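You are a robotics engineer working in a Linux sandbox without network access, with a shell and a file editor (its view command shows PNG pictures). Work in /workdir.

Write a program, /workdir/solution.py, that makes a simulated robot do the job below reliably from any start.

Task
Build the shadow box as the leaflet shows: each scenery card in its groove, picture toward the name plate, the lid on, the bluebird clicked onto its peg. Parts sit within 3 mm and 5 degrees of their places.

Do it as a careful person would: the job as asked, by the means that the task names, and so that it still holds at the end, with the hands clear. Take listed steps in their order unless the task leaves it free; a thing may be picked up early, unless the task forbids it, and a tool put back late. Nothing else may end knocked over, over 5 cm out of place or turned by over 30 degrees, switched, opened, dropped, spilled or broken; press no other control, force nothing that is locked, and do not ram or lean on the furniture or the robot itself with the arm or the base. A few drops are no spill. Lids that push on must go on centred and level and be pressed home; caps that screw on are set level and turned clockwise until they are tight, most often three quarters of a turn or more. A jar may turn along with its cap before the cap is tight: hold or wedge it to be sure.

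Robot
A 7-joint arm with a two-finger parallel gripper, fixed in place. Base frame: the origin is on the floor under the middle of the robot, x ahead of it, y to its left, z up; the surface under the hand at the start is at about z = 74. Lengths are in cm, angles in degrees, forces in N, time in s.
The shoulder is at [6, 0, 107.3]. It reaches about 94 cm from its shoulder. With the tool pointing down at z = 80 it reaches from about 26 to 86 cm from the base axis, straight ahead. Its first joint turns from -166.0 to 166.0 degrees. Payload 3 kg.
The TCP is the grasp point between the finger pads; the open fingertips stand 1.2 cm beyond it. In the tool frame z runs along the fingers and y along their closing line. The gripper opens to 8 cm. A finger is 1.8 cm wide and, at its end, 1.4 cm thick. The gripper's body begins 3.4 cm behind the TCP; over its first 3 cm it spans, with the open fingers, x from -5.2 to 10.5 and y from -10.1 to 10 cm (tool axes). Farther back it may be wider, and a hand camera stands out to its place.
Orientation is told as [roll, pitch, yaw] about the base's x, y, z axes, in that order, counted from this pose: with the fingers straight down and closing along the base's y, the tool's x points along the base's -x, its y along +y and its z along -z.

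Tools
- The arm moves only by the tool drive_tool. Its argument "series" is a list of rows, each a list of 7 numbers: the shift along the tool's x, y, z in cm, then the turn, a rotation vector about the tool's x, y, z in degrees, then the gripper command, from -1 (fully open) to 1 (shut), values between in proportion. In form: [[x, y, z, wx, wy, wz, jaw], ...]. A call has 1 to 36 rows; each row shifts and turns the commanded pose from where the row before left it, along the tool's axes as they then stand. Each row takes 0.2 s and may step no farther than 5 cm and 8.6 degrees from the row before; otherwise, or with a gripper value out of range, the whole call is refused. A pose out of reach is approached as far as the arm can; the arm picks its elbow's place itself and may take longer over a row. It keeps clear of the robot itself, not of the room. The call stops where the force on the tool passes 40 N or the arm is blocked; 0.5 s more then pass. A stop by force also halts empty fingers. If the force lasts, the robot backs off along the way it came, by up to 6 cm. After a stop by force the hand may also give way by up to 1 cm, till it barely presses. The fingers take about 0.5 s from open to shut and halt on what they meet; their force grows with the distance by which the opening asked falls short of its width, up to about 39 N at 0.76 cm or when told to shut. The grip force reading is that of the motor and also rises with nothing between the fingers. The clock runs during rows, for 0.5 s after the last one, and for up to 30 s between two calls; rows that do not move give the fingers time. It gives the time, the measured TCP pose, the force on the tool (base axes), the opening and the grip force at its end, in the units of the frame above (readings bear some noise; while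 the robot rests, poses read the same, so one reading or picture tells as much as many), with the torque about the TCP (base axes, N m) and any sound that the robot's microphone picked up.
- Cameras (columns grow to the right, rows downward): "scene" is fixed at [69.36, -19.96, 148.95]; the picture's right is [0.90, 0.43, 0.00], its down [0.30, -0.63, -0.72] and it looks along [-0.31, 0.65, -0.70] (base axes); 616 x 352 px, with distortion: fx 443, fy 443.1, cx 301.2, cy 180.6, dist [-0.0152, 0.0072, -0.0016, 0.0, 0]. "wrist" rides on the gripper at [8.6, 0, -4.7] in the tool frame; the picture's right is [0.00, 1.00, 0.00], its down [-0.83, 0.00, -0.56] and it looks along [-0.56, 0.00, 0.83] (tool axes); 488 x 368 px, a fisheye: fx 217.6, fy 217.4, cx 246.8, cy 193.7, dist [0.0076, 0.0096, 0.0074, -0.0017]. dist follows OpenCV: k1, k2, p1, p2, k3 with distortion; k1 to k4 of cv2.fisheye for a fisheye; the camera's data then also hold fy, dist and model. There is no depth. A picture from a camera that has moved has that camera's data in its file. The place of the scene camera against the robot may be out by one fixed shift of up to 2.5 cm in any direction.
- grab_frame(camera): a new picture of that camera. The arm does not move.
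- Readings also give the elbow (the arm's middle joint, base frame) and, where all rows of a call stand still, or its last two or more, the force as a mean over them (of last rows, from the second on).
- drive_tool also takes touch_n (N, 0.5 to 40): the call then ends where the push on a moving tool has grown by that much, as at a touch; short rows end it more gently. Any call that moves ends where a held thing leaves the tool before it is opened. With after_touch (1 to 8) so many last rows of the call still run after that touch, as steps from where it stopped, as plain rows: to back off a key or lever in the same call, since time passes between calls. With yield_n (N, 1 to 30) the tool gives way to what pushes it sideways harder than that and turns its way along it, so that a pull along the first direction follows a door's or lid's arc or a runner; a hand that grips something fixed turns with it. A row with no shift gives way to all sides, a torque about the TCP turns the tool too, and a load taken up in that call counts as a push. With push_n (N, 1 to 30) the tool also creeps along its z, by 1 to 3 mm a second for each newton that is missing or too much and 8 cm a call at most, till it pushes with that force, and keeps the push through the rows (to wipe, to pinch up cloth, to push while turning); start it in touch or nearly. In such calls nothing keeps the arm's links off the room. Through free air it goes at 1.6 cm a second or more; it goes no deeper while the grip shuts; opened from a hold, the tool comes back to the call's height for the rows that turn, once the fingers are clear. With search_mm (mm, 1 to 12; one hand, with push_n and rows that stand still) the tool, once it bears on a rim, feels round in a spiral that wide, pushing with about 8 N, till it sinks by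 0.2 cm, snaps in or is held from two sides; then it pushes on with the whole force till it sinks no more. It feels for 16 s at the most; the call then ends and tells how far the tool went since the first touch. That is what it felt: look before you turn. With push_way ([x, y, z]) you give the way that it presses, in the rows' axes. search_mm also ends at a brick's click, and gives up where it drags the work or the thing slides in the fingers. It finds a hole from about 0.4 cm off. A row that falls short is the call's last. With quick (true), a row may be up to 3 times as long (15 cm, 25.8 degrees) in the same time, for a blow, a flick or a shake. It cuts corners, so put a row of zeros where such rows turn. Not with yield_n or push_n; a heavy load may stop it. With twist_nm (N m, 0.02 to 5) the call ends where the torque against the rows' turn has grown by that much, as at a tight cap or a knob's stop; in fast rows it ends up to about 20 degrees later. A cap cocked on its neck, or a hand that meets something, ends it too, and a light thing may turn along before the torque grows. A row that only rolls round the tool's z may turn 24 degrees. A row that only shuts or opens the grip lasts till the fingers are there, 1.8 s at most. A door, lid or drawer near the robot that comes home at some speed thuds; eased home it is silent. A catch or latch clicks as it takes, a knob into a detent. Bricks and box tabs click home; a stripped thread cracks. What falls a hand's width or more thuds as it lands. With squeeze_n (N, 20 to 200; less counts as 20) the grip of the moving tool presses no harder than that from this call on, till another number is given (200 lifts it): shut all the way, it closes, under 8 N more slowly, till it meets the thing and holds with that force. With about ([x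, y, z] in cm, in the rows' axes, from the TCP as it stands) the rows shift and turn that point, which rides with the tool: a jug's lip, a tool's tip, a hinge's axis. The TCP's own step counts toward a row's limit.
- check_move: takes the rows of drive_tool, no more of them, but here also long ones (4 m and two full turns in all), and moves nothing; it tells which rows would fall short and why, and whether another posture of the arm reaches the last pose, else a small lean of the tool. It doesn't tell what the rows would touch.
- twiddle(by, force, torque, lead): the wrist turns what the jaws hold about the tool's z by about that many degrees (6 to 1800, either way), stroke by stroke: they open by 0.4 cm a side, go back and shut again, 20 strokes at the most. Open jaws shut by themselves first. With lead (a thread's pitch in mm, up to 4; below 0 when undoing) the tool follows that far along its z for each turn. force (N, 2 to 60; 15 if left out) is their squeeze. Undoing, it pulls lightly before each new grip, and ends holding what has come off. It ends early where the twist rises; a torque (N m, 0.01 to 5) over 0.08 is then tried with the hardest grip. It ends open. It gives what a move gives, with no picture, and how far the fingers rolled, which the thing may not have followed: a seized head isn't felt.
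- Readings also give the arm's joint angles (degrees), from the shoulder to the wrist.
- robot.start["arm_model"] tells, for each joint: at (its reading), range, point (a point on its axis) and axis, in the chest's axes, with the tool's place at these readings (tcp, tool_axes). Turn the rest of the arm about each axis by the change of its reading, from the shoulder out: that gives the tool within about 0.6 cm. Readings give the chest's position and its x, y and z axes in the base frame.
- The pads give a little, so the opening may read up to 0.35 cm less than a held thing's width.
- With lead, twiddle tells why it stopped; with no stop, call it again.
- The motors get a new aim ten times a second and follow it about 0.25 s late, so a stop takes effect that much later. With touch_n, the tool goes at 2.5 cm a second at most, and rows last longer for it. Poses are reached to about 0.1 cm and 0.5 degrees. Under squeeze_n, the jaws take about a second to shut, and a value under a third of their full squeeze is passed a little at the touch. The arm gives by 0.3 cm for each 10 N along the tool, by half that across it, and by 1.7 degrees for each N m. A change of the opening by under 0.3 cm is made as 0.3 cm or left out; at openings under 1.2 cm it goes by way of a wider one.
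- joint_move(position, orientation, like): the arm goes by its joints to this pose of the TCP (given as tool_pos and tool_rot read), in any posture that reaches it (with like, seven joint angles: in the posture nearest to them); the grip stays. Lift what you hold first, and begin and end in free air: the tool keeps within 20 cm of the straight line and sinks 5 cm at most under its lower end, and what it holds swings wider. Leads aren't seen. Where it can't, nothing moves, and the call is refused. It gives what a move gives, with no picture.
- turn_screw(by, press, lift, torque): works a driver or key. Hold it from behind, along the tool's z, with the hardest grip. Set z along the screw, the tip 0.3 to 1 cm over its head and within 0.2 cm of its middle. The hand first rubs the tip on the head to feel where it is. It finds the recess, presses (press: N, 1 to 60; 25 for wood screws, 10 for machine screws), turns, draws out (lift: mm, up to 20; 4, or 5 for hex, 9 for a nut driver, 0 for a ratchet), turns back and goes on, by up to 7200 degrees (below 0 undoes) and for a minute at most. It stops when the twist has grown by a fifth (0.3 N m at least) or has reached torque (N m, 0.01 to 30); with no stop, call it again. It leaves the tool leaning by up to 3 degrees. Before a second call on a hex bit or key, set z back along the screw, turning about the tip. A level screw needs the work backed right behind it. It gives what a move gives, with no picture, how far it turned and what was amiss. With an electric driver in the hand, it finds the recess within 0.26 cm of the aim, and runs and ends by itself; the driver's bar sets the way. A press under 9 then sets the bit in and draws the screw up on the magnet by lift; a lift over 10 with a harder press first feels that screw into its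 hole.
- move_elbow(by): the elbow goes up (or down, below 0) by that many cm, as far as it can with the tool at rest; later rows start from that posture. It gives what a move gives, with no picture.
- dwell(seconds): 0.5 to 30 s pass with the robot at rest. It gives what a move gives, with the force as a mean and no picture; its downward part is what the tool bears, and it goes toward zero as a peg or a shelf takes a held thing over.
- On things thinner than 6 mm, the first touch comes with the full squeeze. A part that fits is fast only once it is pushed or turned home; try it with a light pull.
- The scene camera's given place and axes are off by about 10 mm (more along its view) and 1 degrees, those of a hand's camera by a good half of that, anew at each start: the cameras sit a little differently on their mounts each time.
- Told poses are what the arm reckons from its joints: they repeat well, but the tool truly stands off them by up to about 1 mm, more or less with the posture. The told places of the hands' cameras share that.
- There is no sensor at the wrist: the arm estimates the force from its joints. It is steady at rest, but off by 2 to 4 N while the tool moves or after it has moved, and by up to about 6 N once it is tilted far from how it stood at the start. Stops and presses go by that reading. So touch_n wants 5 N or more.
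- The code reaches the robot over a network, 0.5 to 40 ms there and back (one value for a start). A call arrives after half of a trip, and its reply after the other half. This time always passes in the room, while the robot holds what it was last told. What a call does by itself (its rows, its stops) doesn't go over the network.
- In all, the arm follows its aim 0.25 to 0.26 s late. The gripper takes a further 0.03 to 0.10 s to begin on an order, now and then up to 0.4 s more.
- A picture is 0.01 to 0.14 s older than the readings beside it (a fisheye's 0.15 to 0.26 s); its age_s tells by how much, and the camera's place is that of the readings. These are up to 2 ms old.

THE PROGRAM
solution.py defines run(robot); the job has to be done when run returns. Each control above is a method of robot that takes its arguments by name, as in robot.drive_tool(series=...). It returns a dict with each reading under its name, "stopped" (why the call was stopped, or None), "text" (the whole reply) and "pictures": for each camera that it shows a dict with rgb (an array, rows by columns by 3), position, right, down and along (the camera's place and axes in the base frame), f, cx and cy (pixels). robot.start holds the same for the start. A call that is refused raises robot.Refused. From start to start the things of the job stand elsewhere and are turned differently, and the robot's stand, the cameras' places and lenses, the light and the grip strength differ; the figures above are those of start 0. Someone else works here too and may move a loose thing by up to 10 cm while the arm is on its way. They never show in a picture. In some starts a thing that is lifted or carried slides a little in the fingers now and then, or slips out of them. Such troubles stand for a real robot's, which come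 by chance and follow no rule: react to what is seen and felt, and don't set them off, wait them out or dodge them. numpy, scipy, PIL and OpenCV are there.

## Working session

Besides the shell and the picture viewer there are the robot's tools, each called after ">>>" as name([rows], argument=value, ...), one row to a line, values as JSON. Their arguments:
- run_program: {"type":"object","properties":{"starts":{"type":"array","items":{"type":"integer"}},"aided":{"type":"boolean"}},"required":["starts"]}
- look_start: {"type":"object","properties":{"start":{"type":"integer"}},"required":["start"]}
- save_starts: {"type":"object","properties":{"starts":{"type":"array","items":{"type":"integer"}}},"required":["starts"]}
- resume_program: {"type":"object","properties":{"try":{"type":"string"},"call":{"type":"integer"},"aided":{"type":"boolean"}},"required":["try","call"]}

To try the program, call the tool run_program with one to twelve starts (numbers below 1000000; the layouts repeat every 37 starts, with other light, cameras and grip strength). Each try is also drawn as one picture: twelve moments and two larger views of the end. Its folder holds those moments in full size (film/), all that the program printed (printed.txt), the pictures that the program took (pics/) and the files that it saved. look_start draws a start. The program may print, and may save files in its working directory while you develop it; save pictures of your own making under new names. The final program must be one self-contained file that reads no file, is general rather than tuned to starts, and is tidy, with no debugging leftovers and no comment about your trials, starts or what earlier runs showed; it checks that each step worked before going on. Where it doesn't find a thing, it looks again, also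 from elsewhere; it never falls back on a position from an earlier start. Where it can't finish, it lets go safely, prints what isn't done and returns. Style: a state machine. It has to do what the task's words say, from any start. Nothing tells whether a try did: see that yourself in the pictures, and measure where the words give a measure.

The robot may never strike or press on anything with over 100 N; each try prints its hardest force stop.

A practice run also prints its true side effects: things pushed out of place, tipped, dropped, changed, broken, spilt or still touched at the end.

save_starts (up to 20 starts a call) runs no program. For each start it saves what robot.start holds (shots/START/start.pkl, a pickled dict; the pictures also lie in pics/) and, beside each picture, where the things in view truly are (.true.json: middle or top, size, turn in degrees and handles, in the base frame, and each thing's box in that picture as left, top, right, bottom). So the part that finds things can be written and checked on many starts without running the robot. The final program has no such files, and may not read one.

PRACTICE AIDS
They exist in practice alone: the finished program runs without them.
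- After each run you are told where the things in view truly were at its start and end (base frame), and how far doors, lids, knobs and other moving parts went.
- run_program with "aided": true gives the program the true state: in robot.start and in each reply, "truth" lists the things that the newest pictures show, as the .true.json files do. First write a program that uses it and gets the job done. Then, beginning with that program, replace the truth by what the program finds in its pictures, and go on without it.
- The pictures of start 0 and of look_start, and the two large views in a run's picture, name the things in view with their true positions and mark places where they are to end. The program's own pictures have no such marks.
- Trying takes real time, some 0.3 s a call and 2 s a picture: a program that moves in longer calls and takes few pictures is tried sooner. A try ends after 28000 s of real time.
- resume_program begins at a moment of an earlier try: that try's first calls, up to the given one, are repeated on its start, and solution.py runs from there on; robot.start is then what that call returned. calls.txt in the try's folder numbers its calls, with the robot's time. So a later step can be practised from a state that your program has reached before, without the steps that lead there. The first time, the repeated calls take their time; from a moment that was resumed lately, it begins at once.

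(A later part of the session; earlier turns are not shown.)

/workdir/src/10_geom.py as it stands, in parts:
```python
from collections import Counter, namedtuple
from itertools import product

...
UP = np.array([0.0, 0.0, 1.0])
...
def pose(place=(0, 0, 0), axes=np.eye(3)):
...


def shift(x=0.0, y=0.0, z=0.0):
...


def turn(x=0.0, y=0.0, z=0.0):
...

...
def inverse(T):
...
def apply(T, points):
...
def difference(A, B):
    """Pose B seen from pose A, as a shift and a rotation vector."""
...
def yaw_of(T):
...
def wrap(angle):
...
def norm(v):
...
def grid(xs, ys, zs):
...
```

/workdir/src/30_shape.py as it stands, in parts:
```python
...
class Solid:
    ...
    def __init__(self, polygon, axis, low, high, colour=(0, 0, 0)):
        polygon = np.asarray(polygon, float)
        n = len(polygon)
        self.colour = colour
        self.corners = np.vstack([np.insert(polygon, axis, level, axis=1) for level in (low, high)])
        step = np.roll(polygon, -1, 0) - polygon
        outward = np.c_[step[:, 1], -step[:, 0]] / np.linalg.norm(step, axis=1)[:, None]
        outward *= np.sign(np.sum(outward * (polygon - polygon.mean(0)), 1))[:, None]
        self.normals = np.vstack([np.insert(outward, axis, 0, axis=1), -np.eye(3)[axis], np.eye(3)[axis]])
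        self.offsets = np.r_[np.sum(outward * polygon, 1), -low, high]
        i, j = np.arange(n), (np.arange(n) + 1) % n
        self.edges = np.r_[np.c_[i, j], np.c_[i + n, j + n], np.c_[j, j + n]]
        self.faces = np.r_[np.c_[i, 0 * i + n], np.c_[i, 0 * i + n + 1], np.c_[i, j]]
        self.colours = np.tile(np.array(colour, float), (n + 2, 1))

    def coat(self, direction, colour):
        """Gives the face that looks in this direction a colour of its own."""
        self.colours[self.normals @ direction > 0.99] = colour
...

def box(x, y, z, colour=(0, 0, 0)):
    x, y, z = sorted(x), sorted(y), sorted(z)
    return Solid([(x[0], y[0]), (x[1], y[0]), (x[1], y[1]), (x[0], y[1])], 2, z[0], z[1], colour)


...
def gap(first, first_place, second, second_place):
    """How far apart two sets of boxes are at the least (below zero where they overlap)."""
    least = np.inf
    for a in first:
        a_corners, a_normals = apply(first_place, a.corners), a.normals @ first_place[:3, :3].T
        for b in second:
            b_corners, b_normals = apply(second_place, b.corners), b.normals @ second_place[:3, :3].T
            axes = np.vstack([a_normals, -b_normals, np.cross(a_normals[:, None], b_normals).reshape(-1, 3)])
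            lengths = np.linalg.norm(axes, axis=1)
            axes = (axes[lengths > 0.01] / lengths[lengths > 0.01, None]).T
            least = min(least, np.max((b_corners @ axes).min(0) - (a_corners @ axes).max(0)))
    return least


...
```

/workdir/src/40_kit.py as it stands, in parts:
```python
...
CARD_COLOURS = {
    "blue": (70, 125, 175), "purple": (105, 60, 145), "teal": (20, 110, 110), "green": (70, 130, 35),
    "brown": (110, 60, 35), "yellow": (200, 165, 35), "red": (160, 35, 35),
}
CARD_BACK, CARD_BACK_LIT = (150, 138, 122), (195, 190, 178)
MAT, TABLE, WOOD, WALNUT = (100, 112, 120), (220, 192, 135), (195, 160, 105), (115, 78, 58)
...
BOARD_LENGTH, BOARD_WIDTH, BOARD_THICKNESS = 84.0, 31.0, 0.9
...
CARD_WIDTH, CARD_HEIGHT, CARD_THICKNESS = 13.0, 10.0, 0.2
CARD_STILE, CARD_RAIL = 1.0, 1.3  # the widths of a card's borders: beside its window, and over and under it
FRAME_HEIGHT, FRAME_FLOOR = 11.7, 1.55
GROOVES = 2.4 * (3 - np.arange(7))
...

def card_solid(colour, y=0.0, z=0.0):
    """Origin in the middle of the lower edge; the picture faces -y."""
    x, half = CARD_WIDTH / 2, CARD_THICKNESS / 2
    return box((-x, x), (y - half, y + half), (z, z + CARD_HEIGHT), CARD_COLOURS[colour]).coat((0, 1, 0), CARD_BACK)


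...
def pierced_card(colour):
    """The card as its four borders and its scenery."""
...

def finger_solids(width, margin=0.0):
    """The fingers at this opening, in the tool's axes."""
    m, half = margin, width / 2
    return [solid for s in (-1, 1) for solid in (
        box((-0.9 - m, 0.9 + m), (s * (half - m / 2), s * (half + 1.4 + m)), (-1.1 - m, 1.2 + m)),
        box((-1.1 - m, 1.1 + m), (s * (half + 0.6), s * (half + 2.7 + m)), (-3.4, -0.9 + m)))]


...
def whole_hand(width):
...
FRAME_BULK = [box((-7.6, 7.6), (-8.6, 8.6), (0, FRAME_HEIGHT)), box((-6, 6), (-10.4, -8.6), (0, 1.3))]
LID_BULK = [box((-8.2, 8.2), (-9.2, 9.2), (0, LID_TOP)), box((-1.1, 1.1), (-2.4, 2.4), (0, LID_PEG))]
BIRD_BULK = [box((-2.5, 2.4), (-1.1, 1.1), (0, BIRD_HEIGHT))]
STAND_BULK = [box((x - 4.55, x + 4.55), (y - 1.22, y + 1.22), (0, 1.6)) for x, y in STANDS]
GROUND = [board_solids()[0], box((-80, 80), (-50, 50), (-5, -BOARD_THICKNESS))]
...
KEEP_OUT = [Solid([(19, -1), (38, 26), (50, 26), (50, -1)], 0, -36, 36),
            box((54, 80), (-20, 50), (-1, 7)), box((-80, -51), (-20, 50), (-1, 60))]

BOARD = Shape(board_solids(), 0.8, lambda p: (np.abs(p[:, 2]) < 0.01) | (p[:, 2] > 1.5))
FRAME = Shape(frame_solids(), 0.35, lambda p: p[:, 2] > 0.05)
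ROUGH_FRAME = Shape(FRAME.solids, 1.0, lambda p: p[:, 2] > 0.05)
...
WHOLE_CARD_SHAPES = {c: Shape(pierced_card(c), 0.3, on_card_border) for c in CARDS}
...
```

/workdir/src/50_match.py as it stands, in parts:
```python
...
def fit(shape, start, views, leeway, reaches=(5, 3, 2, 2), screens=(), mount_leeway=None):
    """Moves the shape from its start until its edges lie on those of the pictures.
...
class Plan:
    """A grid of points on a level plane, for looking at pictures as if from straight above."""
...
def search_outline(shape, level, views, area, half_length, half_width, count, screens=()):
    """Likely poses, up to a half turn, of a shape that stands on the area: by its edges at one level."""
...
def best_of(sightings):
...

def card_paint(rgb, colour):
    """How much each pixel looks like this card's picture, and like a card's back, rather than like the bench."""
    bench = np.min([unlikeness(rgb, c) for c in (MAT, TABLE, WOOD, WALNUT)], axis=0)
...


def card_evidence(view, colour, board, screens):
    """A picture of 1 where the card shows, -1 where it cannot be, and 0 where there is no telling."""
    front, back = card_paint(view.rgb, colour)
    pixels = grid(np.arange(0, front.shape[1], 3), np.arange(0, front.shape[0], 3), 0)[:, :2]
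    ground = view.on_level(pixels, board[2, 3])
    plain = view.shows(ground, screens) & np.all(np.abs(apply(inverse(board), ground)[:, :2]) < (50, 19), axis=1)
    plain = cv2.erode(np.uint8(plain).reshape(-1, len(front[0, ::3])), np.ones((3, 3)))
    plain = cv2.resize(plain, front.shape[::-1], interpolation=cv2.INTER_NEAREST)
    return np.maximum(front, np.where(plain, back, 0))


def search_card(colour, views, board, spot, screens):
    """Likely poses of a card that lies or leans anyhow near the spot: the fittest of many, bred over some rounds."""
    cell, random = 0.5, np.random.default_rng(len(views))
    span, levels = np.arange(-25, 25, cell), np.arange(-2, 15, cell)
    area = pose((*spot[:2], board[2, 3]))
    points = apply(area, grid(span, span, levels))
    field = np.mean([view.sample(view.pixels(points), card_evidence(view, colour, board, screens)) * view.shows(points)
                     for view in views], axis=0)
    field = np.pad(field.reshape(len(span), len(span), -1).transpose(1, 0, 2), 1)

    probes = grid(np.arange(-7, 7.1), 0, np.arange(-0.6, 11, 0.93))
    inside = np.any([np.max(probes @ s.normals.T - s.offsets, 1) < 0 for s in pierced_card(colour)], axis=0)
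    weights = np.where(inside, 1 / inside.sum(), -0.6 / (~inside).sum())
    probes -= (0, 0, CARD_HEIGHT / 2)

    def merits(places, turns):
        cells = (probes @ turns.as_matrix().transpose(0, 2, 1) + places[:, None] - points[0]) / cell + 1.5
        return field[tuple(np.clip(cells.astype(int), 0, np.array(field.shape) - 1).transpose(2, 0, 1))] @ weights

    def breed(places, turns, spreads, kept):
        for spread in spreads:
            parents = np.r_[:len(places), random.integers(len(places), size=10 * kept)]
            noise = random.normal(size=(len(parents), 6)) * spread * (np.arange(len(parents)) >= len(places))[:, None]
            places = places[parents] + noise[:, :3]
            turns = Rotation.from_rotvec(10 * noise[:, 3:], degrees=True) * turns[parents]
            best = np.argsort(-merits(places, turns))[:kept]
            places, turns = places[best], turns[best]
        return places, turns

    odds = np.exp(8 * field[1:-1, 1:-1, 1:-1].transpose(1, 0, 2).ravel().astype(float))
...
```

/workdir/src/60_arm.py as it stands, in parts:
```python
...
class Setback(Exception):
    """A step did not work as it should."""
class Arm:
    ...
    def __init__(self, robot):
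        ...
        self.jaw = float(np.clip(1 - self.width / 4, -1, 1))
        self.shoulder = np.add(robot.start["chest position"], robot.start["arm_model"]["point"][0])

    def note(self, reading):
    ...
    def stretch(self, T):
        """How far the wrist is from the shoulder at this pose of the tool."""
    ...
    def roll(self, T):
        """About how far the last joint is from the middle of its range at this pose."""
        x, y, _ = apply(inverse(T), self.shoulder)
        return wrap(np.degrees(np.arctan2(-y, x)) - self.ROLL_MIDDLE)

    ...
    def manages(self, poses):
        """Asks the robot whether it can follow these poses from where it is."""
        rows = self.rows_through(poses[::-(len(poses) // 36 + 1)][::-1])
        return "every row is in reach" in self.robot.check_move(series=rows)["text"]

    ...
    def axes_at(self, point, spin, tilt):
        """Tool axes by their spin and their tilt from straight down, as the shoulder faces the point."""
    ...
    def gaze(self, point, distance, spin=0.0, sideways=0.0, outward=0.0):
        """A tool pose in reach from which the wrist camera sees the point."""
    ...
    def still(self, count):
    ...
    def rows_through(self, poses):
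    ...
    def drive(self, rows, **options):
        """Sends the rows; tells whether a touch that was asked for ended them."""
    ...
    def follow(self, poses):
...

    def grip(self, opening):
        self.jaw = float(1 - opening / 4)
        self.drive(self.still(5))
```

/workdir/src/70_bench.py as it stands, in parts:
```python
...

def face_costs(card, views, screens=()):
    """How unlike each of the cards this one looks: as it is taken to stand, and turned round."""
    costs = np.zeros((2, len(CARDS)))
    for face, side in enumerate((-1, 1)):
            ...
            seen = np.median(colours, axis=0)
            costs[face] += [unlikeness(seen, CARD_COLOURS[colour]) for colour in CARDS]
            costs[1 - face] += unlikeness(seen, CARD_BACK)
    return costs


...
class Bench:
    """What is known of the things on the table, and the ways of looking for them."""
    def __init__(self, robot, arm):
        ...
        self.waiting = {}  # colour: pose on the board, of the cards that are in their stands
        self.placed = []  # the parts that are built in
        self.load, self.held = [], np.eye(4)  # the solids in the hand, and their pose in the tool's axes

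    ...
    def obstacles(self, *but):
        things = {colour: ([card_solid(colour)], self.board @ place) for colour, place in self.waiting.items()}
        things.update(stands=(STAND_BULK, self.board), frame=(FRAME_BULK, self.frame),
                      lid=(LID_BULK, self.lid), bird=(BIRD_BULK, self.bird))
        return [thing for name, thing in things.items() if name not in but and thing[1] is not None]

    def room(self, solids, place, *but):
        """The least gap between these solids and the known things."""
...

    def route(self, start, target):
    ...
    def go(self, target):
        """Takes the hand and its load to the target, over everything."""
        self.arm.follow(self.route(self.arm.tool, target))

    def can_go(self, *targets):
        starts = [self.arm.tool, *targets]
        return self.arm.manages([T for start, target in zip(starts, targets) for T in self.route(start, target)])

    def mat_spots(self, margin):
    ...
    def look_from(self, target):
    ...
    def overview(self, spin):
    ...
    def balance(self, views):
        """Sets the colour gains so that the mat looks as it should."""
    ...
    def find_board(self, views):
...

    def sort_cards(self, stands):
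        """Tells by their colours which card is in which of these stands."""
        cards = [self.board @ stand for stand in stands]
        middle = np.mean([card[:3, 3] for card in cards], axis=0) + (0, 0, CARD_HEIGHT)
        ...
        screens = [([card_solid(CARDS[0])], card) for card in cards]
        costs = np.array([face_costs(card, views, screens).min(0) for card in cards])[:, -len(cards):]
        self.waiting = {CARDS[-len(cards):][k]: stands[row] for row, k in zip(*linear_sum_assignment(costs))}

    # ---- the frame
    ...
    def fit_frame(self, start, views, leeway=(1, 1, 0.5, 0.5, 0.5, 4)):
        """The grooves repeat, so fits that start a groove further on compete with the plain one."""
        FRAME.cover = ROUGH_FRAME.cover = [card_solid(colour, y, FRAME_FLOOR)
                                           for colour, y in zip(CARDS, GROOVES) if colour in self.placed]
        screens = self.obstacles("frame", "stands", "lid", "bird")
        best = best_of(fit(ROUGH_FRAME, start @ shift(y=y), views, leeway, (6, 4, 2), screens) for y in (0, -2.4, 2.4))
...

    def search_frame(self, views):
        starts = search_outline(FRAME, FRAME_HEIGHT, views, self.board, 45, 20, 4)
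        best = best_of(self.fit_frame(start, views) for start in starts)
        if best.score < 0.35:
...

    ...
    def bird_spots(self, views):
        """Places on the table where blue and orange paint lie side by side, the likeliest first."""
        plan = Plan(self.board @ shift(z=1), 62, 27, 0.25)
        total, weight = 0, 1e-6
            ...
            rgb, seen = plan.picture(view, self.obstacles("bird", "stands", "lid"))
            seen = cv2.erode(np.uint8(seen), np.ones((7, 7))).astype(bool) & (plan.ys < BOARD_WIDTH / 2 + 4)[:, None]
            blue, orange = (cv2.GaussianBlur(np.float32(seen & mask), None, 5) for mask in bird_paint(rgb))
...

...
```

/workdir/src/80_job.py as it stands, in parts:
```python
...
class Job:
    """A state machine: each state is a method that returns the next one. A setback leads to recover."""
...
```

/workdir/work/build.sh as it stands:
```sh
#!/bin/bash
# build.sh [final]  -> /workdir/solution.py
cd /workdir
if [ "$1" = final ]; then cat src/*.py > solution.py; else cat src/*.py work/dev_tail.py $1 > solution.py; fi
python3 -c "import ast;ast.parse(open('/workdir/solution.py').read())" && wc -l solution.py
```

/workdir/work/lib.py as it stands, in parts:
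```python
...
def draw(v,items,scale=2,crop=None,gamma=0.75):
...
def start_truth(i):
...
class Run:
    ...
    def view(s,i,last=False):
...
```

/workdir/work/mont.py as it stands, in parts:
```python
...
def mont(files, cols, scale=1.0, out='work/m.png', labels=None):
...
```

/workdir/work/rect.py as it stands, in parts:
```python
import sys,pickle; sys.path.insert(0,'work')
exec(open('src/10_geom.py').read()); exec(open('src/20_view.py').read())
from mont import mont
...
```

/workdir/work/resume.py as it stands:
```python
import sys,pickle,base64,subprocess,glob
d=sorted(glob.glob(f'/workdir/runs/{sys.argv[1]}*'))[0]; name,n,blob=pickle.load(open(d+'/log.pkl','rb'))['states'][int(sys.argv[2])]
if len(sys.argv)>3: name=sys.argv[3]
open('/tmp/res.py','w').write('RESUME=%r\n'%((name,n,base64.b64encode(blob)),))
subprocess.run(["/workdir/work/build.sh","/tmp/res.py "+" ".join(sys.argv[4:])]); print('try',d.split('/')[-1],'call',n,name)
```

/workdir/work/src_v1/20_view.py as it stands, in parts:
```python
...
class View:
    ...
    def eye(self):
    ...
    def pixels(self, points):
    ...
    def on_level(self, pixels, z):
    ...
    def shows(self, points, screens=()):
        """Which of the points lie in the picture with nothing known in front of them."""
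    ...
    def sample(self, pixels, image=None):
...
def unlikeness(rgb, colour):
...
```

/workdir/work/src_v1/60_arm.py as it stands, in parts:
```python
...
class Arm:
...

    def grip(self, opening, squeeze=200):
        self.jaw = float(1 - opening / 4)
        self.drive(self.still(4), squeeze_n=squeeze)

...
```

View /workdir/work/a.png

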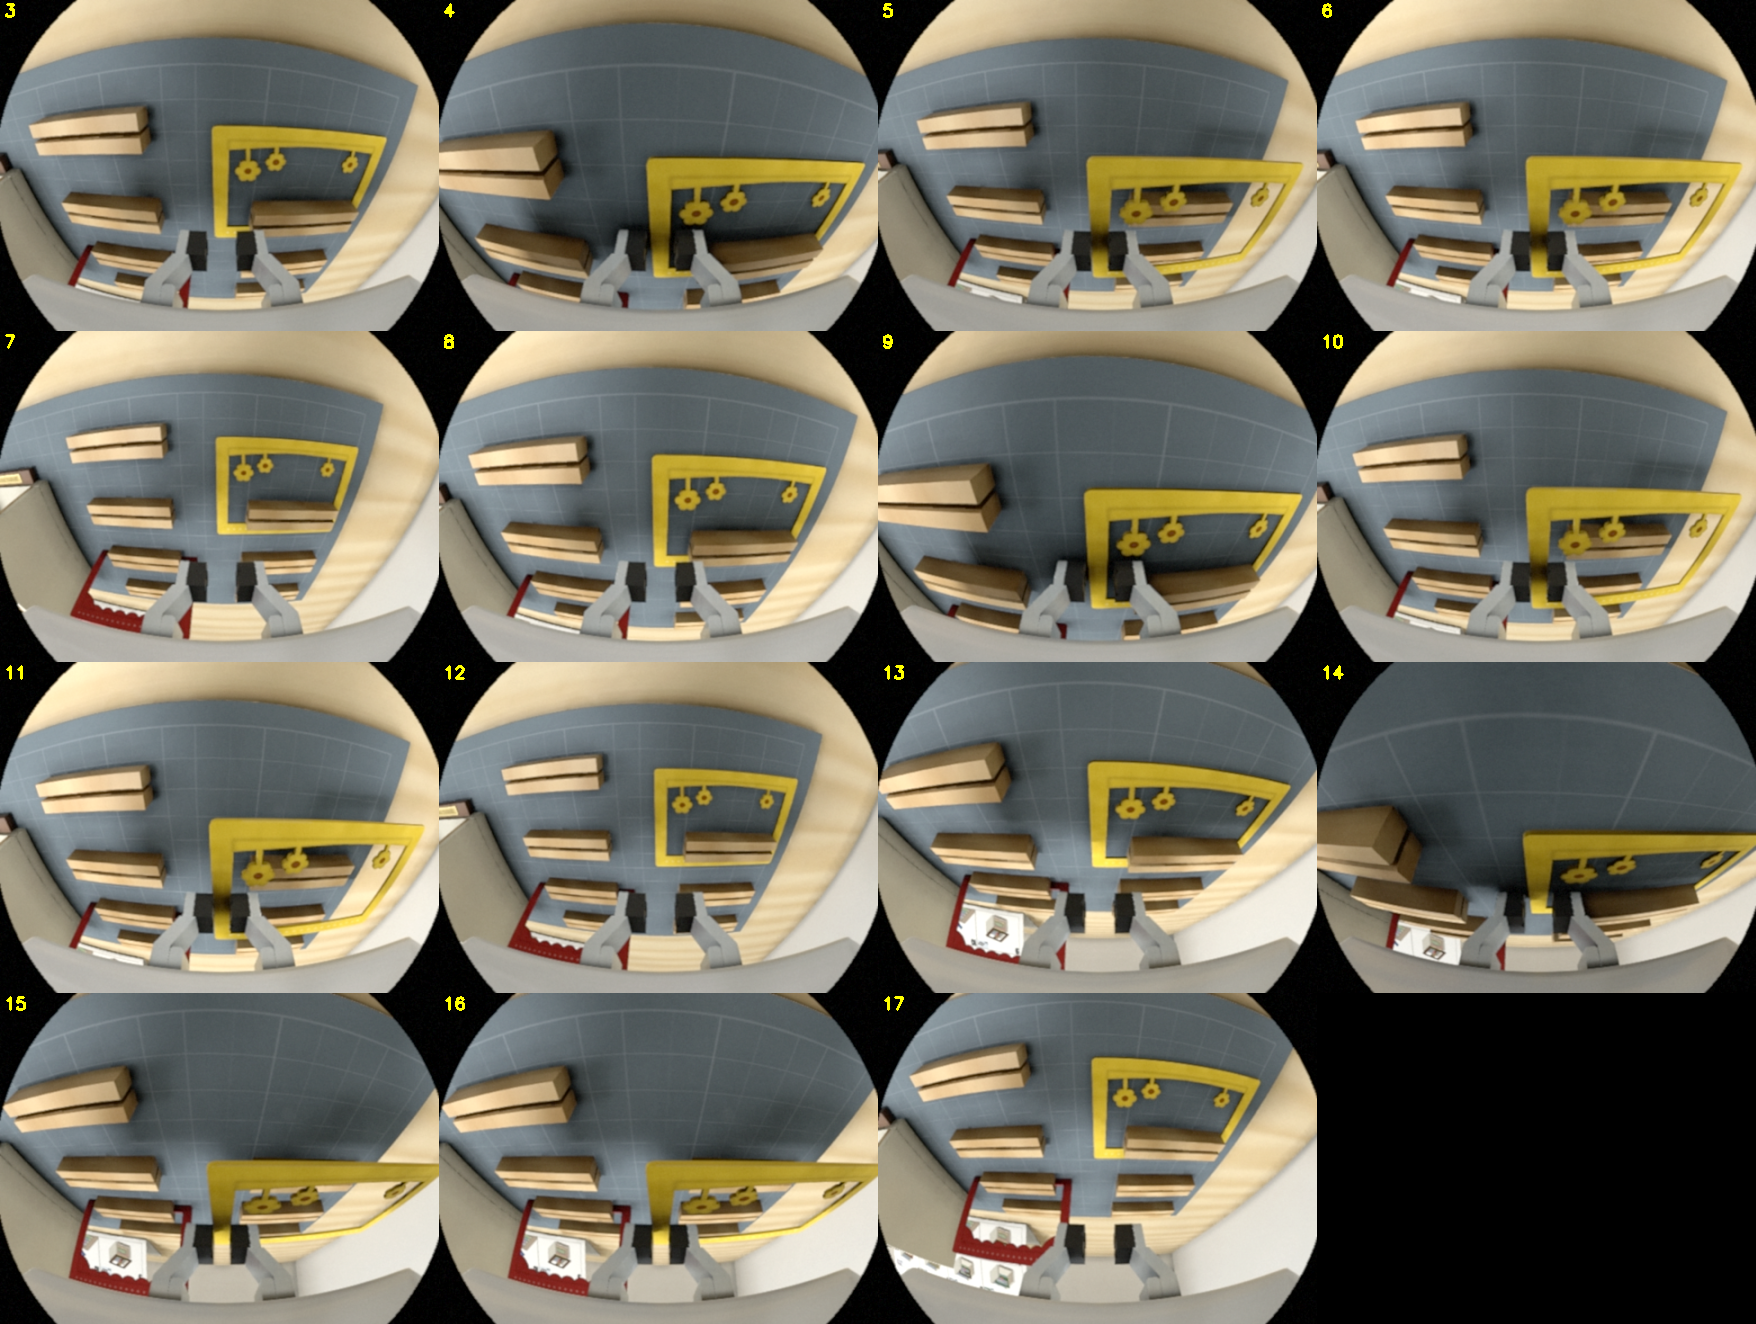

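```bash
cd /workdir
cat > work/x_reach.py <<'E'
def _test(self):
    arm,bench=self.arm,self.bench; arm.note(self.robot.start); bench.load=[]
    import re
    az=np.radians(45); sh=arm.shoulder
    home=pose(sh*(1,1,0)+(50*np.cos(az),50*np.sin(az),105)); home[:3,:3]=arm.axes_at(home[:3,3],-45,(0,0,0))
    bench.go(home); print(self.robot.start.get('arm_model'))
    for R in (30,37,44,52,60):
      for rel in (0,20,-20,45,90,135,180):
        line=f'R{R} rel{rel:4d}: '
        for tilt in (45,55,65):
          for side in (1,-1):
            h=np.array([np.cos(az+np.radians(rel)),np.sin(az+np.radians(rel)),0]); z=h*np.sin(np.radians(tilt))-UP*np.cos(np.radians(tilt))
            x=side*np.cross(UP,h); T=pose(sh*(1,1,0)+(R*np.cos(az),R*np.sin(az),86.7),np.c_[x,np.cross(z,x),z])
            if arm.stretch(T)>72: line+='  far '; continue
            poses=bench.route(arm.tool,T); rows=arm.rows_through(poses[::-(len(poses)//36+1)][::-1])
            t=self.robot._r.check_move(series=rows)['text']
            ok='every row is in reach' in t
            line+='   ok ' if ok else '  post' if 'posture' in t and 'no ' not in t[t.index('posture')-12:t.index('posture')] else '   -- '
            if not ok and R==37 and rel==0: print(t)
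        print(line)
Job.test=_test
E
python3 work/resume.py 014_start9 23 test work/x_reach.py
```

```text
1824 solution.py
try 014_start9 call 147 test
```

>>> resume_program(try="020_start9", call=200, aided=true)

```text
start 9: the program ran to its end; ended at 326 s after 209 calls; force stops 0; side effects: none; picture: runs/022_start9/film.png
truly, at the start (base frame, cm): shadow box frame middle [28.1, 52.7, 80.7], turned -45.0 degrees; blue scenery card middle [10.9, 84.2, 79.9], turned -45.0 degrees; purple scenery card middle [12.2, 63.0, 79.9], turned -45.0 degrees; teal scenery card middle [0.9, 74.3, 79.9], turned -45.0 degrees; green scenery card middle [22.1, 72.8, 79.9], turned -45.0 degrees; brown scenery card middle [7.1, 57.9, 79.9], turned -45.0 degrees; yellow scenery card middle [5.9, 79.3, 79.9], turned -45.0 degrees; red scenery card middle [17.0, 67.8, 79.9], turned -45.0 degrees; shadow box lid middle [43.9, 38.8, 77.1], turned -45.0 degrees; wooden bluebird middle [28.2, 28.9, 75.6], turned -73.0 degrees; shadow box project board middle [27.7, 52.3, 75.2], turned -45.0 degrees; shadow box leaflet middle [54.9, 67.7, 87.3], turned -50.0 degrees
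truly, at the end (base frame, cm): shadow box frame middle [28.2, 52.7, 80.7], turned -45.0 degrees; blue scenery card middle [34.0, 58.4, 81.5], turned -45.0 degrees; purple scenery card middle [32.2, 56.7, 81.5], turned -45.0 degrees; teal scenery card middle [30.6, 55.0, 81.5], turned -45.0 degrees; green scenery card middle [28.9, 53.3, 81.5], turned -45.0 degrees; brown scenery card middle [27.1, 51.6, 81.5], turned -45.0 degrees; yellow scenery card middle [0.0, 72.2, 75.0], turned -43.0 degrees; red scenery card middle [17.2, 67.9, 79.9], turned -45.0 degrees; shadow box lid middle [43.9, 38.8, 77.1], turned -45.0 degrees; wooden bluebird middle [28.1, 28.9, 75.6], turned -72.0 degrees; shadow box project board middle [27.7, 52.3, 75.2], turned -45.0 degrees; shadow box leaflet middle [54.9, 67.7, 87.3], turned -50.0 degrees
Not done: yellow, red, lid, bird
SETBACKS [] heard []
cpu 1 s, calls 148, views 0
```

```bash
cd /workdir && cut -c1-900 runs/022_start9/trace.txt
```

```text
#148 319s <lambda> 32r  p[41.23, 35.11, 104.84] r[0.0, -0.5, 90.0] F[-0.3, 0.5, -0.8] w8.0 q7 -45.3  
{'at': [47.15, -3.22, 0.28, 129.88, 0.02, 53.37, 47.38], 'range': [[-164.0, 164.0], [-99.0, 99.0], [-164.0, 164.0], [6.0, 174.0], [-164.0, 164.0], [-33.0, 179.0], [-209.0, 119.0]], 'point': [[6.0, 0.0, 0.0], [6.0, 0.0, 0.0], [4.79, -1.3, 31.55], [10.37, 4.76, 32.01], [34.54, 31.07, 15.7], [34.54, 31.07, 15.7], [40.49, 37.55, 5.0]], 'axis': [[0.0, 0.0, 1.0], [-0.7331, 0.6801, 0.0], [-0.0382, -0.0412, 0.9984], [-0.7364, 0.6765, -0.0003], [0.5428, 0.5906, -0.5971], [-0.7363, 0.6767, 0.0001], [-0.0005, -0.0004, -1.0]], 'slides': [False, False, False, False, False, False, False], 'tcp': [40.48, 37.54, -5.0], 'tool_axes': [[-1.0, -0.0007, 0.0005], [-0.0007, 1.0, -0.0004], [-0.0005, -0.0004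, -1.0]]}
R30 rel   0:    --    --    --    --    --    -- 
R30 rel  20:   post  post   --    --    --    -- 
R30 rel -20:    --   post   --    --    --    -- 
R30 rel  45:   post  post  post  post  post  post
R30 rel  90:    ok    ok    ok    ok    ok    ok 
R30 rel 135:    ok    ok    ok    ok    ok    ok 
R30 rel 180:    ok    ok    ok    ok    ok    ok 
would fall short: row 23, 24 (row 23: the arm would meet the robot's body; short by 3.0 cm and 0.0 degrees; no clear posture reaches the last pose from here; it does with the tool turned by [-11.0, 11.0, 0.0] degrees about the base axes)
would fall short: row 13, 14 (row 13: the arm would meet the robot's body; short by 2.9 cm and 0.0 degrees; no clear posture reaches the last pose from here; it does with the tool turned by [11.0, -11.0, 0.0] degrees about the base axes)
would fall short: row 18, 19 (row 18: the arm would meet the robot's body; short by 3.3 cm and 6.0 degrees; no clear posture reaches the last pose from here; it does with the tool turned by [-4.0, 11.0, 10.0] degrees about the base axes)
would fall short: row 12, 13, 14, 15 (row 12: the arm would meet the robot's body; short by 0.6 cm and 3.0 degrees; no clear posture reaches the last pose from here; it does with the tool turned by [11.0, -11.0, 0.0] degrees about the base axes)
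R37 rel   0:    ok    ok    --    --    --    -- 
R37 rel  20:    ok   post   ok   post   ok   post
R37 rel -20:    ok    ok    ok    ok    ok    ok 
R37 rel  45:    ok    ok    ok    ok    ok   post
R37 rel  90:    ok    ok    ok    ok    ok    ok 
R37 rel 135:    ok    ok    ok    ok    ok    ok 
R37 rel 180:    ok    ok    ok    ok    ok    ok 
R44 rel   0:    ok    ok   post   ok    --    -- 
R44 rel  20:    ok    ok    ok    ok    ok    ok 
R44 rel -20:    ok    ok    ok    ok    ok    ok 
R44 rel  45:    ok    ok    ok    ok    ok    ok 
R44 rel  90:    ok    ok    ok    ok    ok    ok 
R44 rel 135:    ok    ok    ok    ok    ok    ok 
R44 rel 180:    ok    ok    ok    ok    ok    ok 
R52 rel   0:   post   ok    ok    ok    --    -- 
R52 rel  20:    ok    ok    ok    ok    ok    ok 
R52 rel -20:    ok    ok    ok    ok    ok    ok 
R52 rel  45:    ok    ok    ok    ok    ok    ok 
R52 rel  90:    ok    ok    ok    ok    ok    ok 
R52 rel 135:    ok    ok    ok    ok    ok    ok 
R52 rel 180:    ok    ok    ok    ok    ok    ok 
R60 rel   0:    ok    ok    ok    ok    --    -- 
R60 rel  20:    ok    ok    ok    ok    ok    ok 
R60 rel -20:    ok    ok    ok    ok    ok    ok 
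R60 rel  45:    ok    ok    ok    ok    ok    ok 
R60 rel  90:    ok    ok    ok    ok    ok    ok 
R60 rel 135:    ok    ok    ok    ok    ok    ok 
R60 rel 180:    ok    ok    ok    ok   far   far 
Not done: yellow, red, lid, bird
```

```bash
cd /workdir && cp -r src src_v2 && python3 - <<'E'
def edit(path, pairs):
    s=open(path).read()
    for a,b in pairs:
        assert s.count(a)==1, (path, a, s.count(a))
        s=s.replace(a,b)
    open(path,'w').write(s)

edit('src/30_shape.py', [
('''        self.colours = np.tile(np.array(colour, float), (n + 2, 1))
''','''        self.colours = np.tile(np.array(colour, float), (n + 2, 1))
        self.middle = self.corners.mean(0)
        self.radius = np.linalg.norm(self.corners - self.middle, axis=1).max()
'''),
('''    least = np.inf
    for a in first:
        a_corners, a_normals = apply(first_place, a.corners), a.normals @ first_place[:3, :3].T
        for b in second:
            b_corners, b_normals = apply(second_place, b.corners), b.normals @ second_place[:3, :3].T
            axes = np.vstack([a_normals, -b_normals, np.cross(a_normals[:, None], b_normals).reshape(-1, 3)])
            lengths = np.linalg.norm(axes, axis=1)
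            axes = (axes[lengths > 0.01] / lengths[lengths > 0.01, None]).T
            least = min(least, np.max((b_corners @ axes).min(0) - (a_corners @ axes).max(0)))
    return least
''','''    least, between = 10.0, inverse(second_place) @ first_place
    for a in first:
        corners, normals = apply(between, a.corners), a.normals @ between[:3, :3].T
        for b in second:
            if np.max((corners @ b.normals.T).min(0) - b.offsets) < least:
                axes = np.vstack([normals, -b.normals, np.cross(normals[:, None], b.normals).reshape(-1, 3)])
                lengths = np.linalg.norm(axes, axis=1)
                axes = (axes[lengths > 0.01] / lengths[lengths > 0.01, None]).T
                least = min(least, np.max((b.corners @ axes).min(0) - (corners @ axes).max(0)))
    return least
'''),
('''        self.middle = self.corners.mean(0)
        self.radius = np.linalg.norm(self.corners - self.middle, axis=1).max()
''',''),
('"""How far apart two sets of boxes are at the least (below zero where they overlap)."""','"""How far apart two sets of solids are at the least, up to 10 cm (below zero where they overlap)."""'),
('''def box(x, y, z, colour=(0, 0, 0)):''','''def box(x, y, z, colour=(0, 0, 0)):'''),
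])

edit('src/40_kit.py', [
('''def finger_solids(width, margin=0.0):''','''@lru_cache(maxsize=64)
def finger_solids(width, margin=0.0):'''),
('''def card_solid(colour, y=0.0, z=0.0):''','''@lru_cache(maxsize=None)
def card_solid(colour, y=0.0, z=0.0):'''),
('''LID_BULK =''','''FRAME_SHELL = [box((s * 5.96, s * 7.6), (-8.6, 8.6), (0, FRAME_HEIGHT)) for s in (-1, 1)]
FRAME_SHELL.append(box((-6, 6), (-10.4, 8.6), (0, FRAME_FLOOR)))
LID_BULK ='''),
('box((-80, -51), (-20, 50), (-1, 60))]','box((-120, -51), (-90, 50), (-1, 60))]'),
])
edit('src/10_geom.py', [('from itertools import product','from functools import lru_cache\nfrom itertools import product')])

s=open('src/50_match.py').read()
i=s.index('def card_paint')
s=s[:i]+'''def card_evidence(view, colour, board, screens):
    """A picture of 1 where this card shows and -1 where it does not.

    A card's back is as pale as the frame, the leaflet and the room, so it counts for less in front of those.
    """
    bench = np.min([unlikeness(view.rgb, c) for c in (MAT, TABLE, WOOD, WALNUT)], axis=0)
    front = np.min([unlikeness(view.rgb, np.multiply(CARD_COLOURS[colour], k)) for k in (1, 1.4)], axis=0)
    front, back = (np.clip(12 * (np.minimum(bench, most) - unlike), -1, 1)
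                   for unlike, most in ((front, 0.45), (unlikeness(view.rgb, CARD_BACK_LIT), 0.2)))
    rows, columns = front.shape
    ground = view.on_level(grid(np.arange(0, columns, 3), np.arange(0, rows, 3), 0)[:, :2], board[2, 3])
    plain = view.shows(ground, screens) & np.all(np.abs(apply(inverse(board), ground)[:, :2]) < (50, 19), axis=1)
    plain = cv2.erode(np.uint8(plain).reshape(-1, len(front[0, ::3])), np.ones((3, 3)))
    plain = cv2.resize(plain, (columns, rows), interpolation=cv2.INTER_NEAREST)
    return np.float32(np.maximum(front, np.minimum(back, 0.3 + plain)))


def search_card(colour, views, board, spot, screens):
    """Likely poses of a card that lies or leans anyhow near the spot: random ones, bred for a good match."""
    cell, count, kept, random = 0.5, 3000, 80, np.random.default_rng(len(views))
    span, levels = np.arange(-22, 22, cell), np.arange(-1.5, 15, cell)
    points = grid(span, span, levels) + (*spot[:2], board[2, 3])
    votes = np.mean([view.sample(view.pixels(points), card_evidence(view, colour, board, screens))
                     * view.shows(points, screens) for view in views], axis=0)
    field = np.pad(votes.reshape(len(span), len(span), -1).transpose(1, 0, 2), 1)
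    odds = np.exp(8 * votes.astype(float))

    probes = grid(np.arange(-7, 7.1), 0, np.arange(-0.6, 11, 0.93))
    inside = np.any([np.max(probes @ s.normals.T - s.offsets, 1) < 0 for s in pierced_card(colour)], axis=0)
    weights = np.where(inside, 1 / inside.sum(), -0.6 / (~inside).sum())
    probes -= CARD_MIDDLE

    out = []
    for tilt in (6, 6, 20, 20, 50, 50):
        turns = Rotation.from_rotvec((90 + 180 * random.integers(2, size=(count, 1))) * (1, 0, 0), degrees=True)
        turns = Rotation.from_rotvec(random.uniform(0, 360, (count, 1)) * UP, degrees=True) * turns
        turns = Rotation.from_rotvec(random.normal(0, tilt, (count, 3)) * (1, 1, 0), degrees=True) * turns
        places = points[random.choice(len(points), count, p=odds / odds.sum())]
        places = places - turns.apply(random.choice(probes[inside], count))
        for spread in np.geomspace(1.5, 0.15, 15):
            cells = (probes @ turns.as_matrix().transpose(0, 2, 1) + places[:, None] - points[0]) / cell + 1.5
            cells = np.clip(cells.astype(int), 0, np.array(field.shape) - 1)
            parents = np.tile(np.argsort(-field[tuple(cells.transpose(2, 0, 1))] @ weights)[:kept], 11)
            noise = random.normal(0, spread, (len(parents), 6))
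            noise[:kept] = 0
            places = places[parents] + noise[:, :3]
            turns = Rotation.from_rotvec(10 * noise[:, 3:], degrees=True) * turns[parents]
        out.append(pose(places[0], turns[0].as_matrix()) @ pose(-CARD_MIDDLE))
    return out


def fit_loose_card(colour, starts, views, screens):
    """The best fit from these starts, and from the best of them turned over in each way."""
    def fitted(start):
        return fit(WHOLE_CARD_SHAPES[colour], start, views, (1, 1, 1, 8, 8, 8), (6, 4, 3, 2, 2), screens)

    best = best_of(map(fitted, starts))
    middle = best.pose @ pose(CARD_MIDDLE)
    return best_of([best, *(fitted(middle @ turn(*axis) @ pose(-CARD_MIDDLE)) for axis in 180 * np.eye(3))])
'''
open('src/50_match.py','w').write(s)
edit('src/40_kit.py',[("FRAME_HEIGHT, FRAME_FLOOR =","CARD_MIDDLE = np.array([0, 0, CARD_HEIGHT / 2])\nFRAME_HEIGHT, FRAME_FLOOR =")])

edit('src/60_arm.py', [
('''        x, y, _ = apply(inverse(T), self.shoulder)
        return wrap(''','''        x, y, _ = apply(inverse(T), self.shoulder + 20 * UP)
        return wrap('''),
('''    def grip(self, opening):
        self.jaw = float(1 - opening / 4)
        self.drive(self.still(5))''','''    def grip(self, opening, squeeze=200):
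        self.jaw = float(1 - opening / 4)
        self.drive(self.still(5 if squeeze > 40 else 7), squeeze_n=squeeze)'''),
])

edit('src/70_bench.py', [
('''        self.placed = []  # the parts''','''        self.fallen = {}  # colour: last known pose, of the cards that are loose
        self.placed = []  # the parts'''),
('''        things = {colour: ([card_solid(colour)], self.board @ place) for colour, place in self.waiting.items()}
        things.update(stands=(STAND_BULK, self.board), frame=(FRAME_BULK, self.frame),
                      lid=(LID_BULK, self.lid), bird=(BIRD_BULK, self.bird))
''','''        cards = {**{colour: self.board @ place for colour, place in self.waiting.items()}, **self.fallen}
        things = {colour: ([card_solid(colour)], place) for colour, place in cards.items()}
        things.update(stands=(STAND_BULK, self.board), frame=(FRAME_SHELL + self.slotted(), self.frame),
                      lid=(LID_BULK, self.lid), bird=(BIRD_BULK, self.bird))
'''),
('''    def room(self, solids''','''    def slotted(self):
        """The cards that are in the frame, in its axes."""
        return [card_solid(colour, y, FRAME_FLOOR) for colour, y in zip(CARDS, GROOVES) if colour in self.placed]

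    def room(self, solids'''),
('''        self.arm.follow(self.route(self.arm.tool, target))

    def can_go(self, *targets):
        starts = [self.arm.tool, *targets]
        return self.arm.manages([T for start, target in zip(starts, targets) for T in self.route(start, target)])
''','''        route = self.route(self.arm.tool, target)
        if self.trespasses(route):
            raise Setback("the way leads too far from the board")
        self.arm.follow(route)

    def trespasses(self, route):
        return any(gap(whole_hand(8), T, KEEP_OUT, self.board) < -1 for T in route[len(route) // 3:])

    def can_go(self, *targets):
        starts = [self.arm.tool, *targets]
        route = [T for start, target in zip(starts, targets) for T in self.route(start, target)]
        return not self.trespasses(route) and self.arm.manages(route)
'''),
('''    def sort_cards(self, stands):
        """Tells by their colours which card is in which of these stands."""
''','''    def sort_cards(self, colours, stands):
        """Tells which of these cards is in which of these stands."""
'''),
('''        costs = np.array([face_costs(card, views, screens).min(0) for card in cards])[:, -len(cards):]
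        self.waiting = {CARDS[-len(cards):][k]: stands[row] for row, k in zip(*linear_sum_assignment(costs))}
''','''        costs = [face_costs(card, colours, views, screens).min(0) for card in cards]
        self.waiting = {colours[k]: stands[row] for row, k in zip(*linear_sum_assignment(costs))}

    def views_of(self, point, distance, spin):
        """Pictures of the point from above and from either side, each from as near as there is room."""
        views = []
        for sideways, outward in ((0, 0), (25, 10), (-25, 10)):
            tools = (self.arm.gaze(point, distance + more, spin, sideways, outward) for more in (0, 5, 10))
            tool = next((T for T in tools if self.room(whole_hand(8), T) > 2 and self.can_go(T)), None)
            views += [] if tool is None else [self.look_from(tool)]
        if len(views) < 2:
            raise Setback("there is no room to look")
        return views

    def search_card(self, colour, spin):
        """Looks for a loose card round where it was last, and then all over the board."""
        screens = self.obstacles(*self.fallen, "stands", "lid", "bird")

        def sighting(views, spots):
            starts = [T for spot in spots for T in search_card(colour, views, self.board, spot, screens)]
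            return fit_loose_card(colour, [self.fallen[colour], *starts], views, screens)

        def close_sighting(card):
            middle = apply(card, CARD_MIDDLE)
            return sighting(self.views_of(middle, 27, spin), [middle])

        seen = sighting(self.overview(spin), apply(self.board, grid((-28, 0, 28), 0, 0))) if spin else None
        seen = close_sighting(seen.pose if seen and seen.score > 0.35 else self.fallen[colour])
        if seen.score > 0.35 and norm(difference(self.fallen[colour], seen.pose)[:3]) > 8:
            seen = close_sighting(seen.pose)
        if seen.score < 0.55:
            raise Setback("the card is not in sight")
        above = gap([card_solid(colour)], seen.pose, GROUND, self.board)
        self.fallen[colour] = shift(z=-above * (abs(above) < 0.25)) @ seen.pose
'''),
('''def face_costs(card, views, screens=()):
    """How unlike each of the cards this one looks: as it is taken to stand, and turned round."""
    costs = np.zeros((2, len(CARDS)))''','''def face_costs(card, names, views, screens=()):
    """How unlike each of the named cards this one looks: as it is taken to stand, and turned round."""
    costs = np.zeros((2, len(names)))'''),
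('for colour in CARDS]\n            costs[1 - face]','for colour in names]\n            costs[1 - face]'),
('''        FRAME.cover = ROUGH_FRAME.cover = [card_solid(colour, y, FRAME_FLOOR)
                                           for colour, y in zip(CARDS, GROOVES) if colour in self.placed]
''','''        FRAME.cover = ROUGH_FRAME.cover = self.slotted()
'''),
('''        starts = search_outline(FRAME, FRAME_HEIGHT, views, self.board, 45, 20, 4)
''','''        starts = search_outline(FRAME, FRAME_HEIGHT, views, self.board @ shift(x=18), 26, 20, 6)
'''),
('''        plan = Plan(self.board @ shift(z=1), 62, 27, 0.25)''','''        plan = Plan(self.board @ shift(x=5, z=1), 49, 20, 0.25)'''),
(''' & (plan.ys < BOARD_WIDTH / 2 + 4)[:, None]''',''),
])
E
cd work; cat > t31.py <<'E'
from lib import *
# frame search + bird spot on the overview views of every run-014 start
class FA: pass
for d in sorted(glob.glob('/workdir/runs/014_start*')):
    name=d.split('/')[-1]; r=Run.__new__(Run); r.dir=d; r.L=pickle.load(open(d+'/log.pkl','rb')); r.V=r.L['views']; r.F=r.L['fits']; r.C=r.L['calls']
    T=start_truth(int(name.split('start')[1])); b=Bench(None,None)
    V=[r.view(i) for i in range(3)]
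    b.find_board(V); b.balance(V); fr=T['shadow box frame']
    try: b.search_frame(V); e=(b.frame[:2,3]-fr['centre'][:2], wrap(yaw_of(b.frame)-fr['yaw']))
    except Setback as x: e=x
    sp=b.bird_spots(V) if b.frame is not None else []
    print(name,e,[round(norm(s[:2]-T['wooden bluebird']['centre'][:2]),1) for s in sp])
E
python3 t31.py
```

```text
014_start0 (array([0.64, 0.51]), np.float64(0.7476833879805724)) [0.9, 70.2, 64.8]
014_start1 (array([ 1.35, -0.68]), np.float64(-0.34694231397915587)) [0.9, 84.0, 78.1]
014_start12 (array([-0.89,  0.42]), np.float64(0.13907733509770992)) [0.6, 75.5, 70.0]
014_start13 (array([1.  , 0.78]), np.float64(0.7769906588981428)) [78.8, 1.3, 72.4]
014_start2 (array([0.37, 0.67]), np.float64(-0.4266896192908405)) [0.6, 78.6, 71.7]
014_start3 (array([0.69, 0.92]), np.float64(-1.0012010309376365)) [0.7, 82.8, 76.0]
014_start4 (array([2.78, 2.06]), np.float64(-179.30294098473507)) [84.9, 1.0, 78.1]
014_start5 (array([-0.09,  0.24]), np.float64(179.62944600179594)) [83.8, 2.3, 77.9]
014_start6 the frame is not in sight []
014_start7 (array([1.26, 1.04]), np.float64(1.3806996966090708)) [0.8, 81.1, 75.2]
014_start8 (array([1.65, 0.55]), np.float64(0.4155889496803695)) [0.9, 80.5, 72.9]
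014_start9 (array([0.9 , 1.18]), np.float64(-0.4626537571584777)) [0.5, 64.7, 59.0]
```

```bash
cd /workdir && sed -i 's/plan = Plan(self.board @ shift(x=5, z=1), 49, 20, 0.25)/plan = Plan(self.board @ shift(x=20, z=1), 34, 22, 0.25)/' src/70_bench.py && cd work && cat > t32.py <<'E'
from lib import *
r=Run('014_start6'); T=start_truth(6); b=Bench(None,None)
V=[r.view(i) for i in range(3)]
b.find_board(V); b.balance(V); fr=T['shadow box frame']; print(b.board[:3,3],yaw_of(b.board),T['B'][:3,3],yaw_of(T['B']),fr)
S=search_outline(FRAME, FRAME_HEIGHT, V, b.board @ shift(x=18), 26, 20, 6)
F=[b.fit_frame(s,V) for s in S]
for s,f in zip(S,F): print(s[:3,3],yaw_of(s),'->',f.pose[:3,3],yaw_of(f.pose),f.score,f.count)
for v in V:
  for s in S[:2]:
    f=b.fit_frame(s,[v]); print('single',f.pose[:3,3],yaw_of(f.pose),f.score,f.count)
mont([draw(v,[(FRAME,best_of(F).pose),(BOARD,b.board)],1) for v in V],3,1.2,'a.png',['']*3)
E
python3 t32.py
```

```text
[64.26 -2.02 74.89] -91.24246817177831 [63.6  -2.41 74.9 ] -92.0 {'name': 'shadow box frame', 'centre': [59.3, -3.7, 80.7], 'size': [15.2, 19.0, 11.7], 'yaw': -77.0, 'tilt': 0, 'foot_top_z': [74.9, 86.6], 'box': [57, 156, 175, 281]}
[59.72 -4.02 74.89] -79.24246815329344 -> [62.24 -3.18 73.41] -78.22912458035641 0.3219236567038554 4412
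[ 55.79 -18.94  74.89] -1.2424682454307803 -> [ 55.93 -16.5   74.55] -1.8455238469798896 0.3060316467406815 3518
[55.1   4.48 74.89] -1.2424682454307803 -> [55.48  4.89 74.89] -1.9918344916802118 0.22624177314142918 3896
[ 55.75 -21.04  74.89] 1.7575317492022715 -> [ 55.81 -20.87  74.8 ] -1.8074772649619215 0.29475738508869587 3342
[ 55.68 -24.04  74.89] -1.2424682454307803 -> [ 55.8  -21.59  74.68] -1.9482598166014538 0.2941918355859964 3234
[ 55.64 -26.14  74.89] -4.242468239660341 -> [ 55.71 -24.04  74.75] -1.928595281103865 0.27932077513240544 3192
single [58.54 -3.5  75.93] -81.29988847834339 0.45225365088125213 1034
single [ 56.1  -18.97  74.65] 1.080198010431735 0.4403470167551657 252
single [56.97 -4.5  74.71] -77.77607736091107 0.3592493528804971 1805
single [ 55.99 -16.45  74.16] -2.555376112155743 0.321461694016873 1395
single [60.76 -3.83 73.7 ] -77.6805350356001 0.9240088940730659 1470
single [ 55.87 -18.91  75.13] -1.7577147287711545 0.3121280514470712 1730
```

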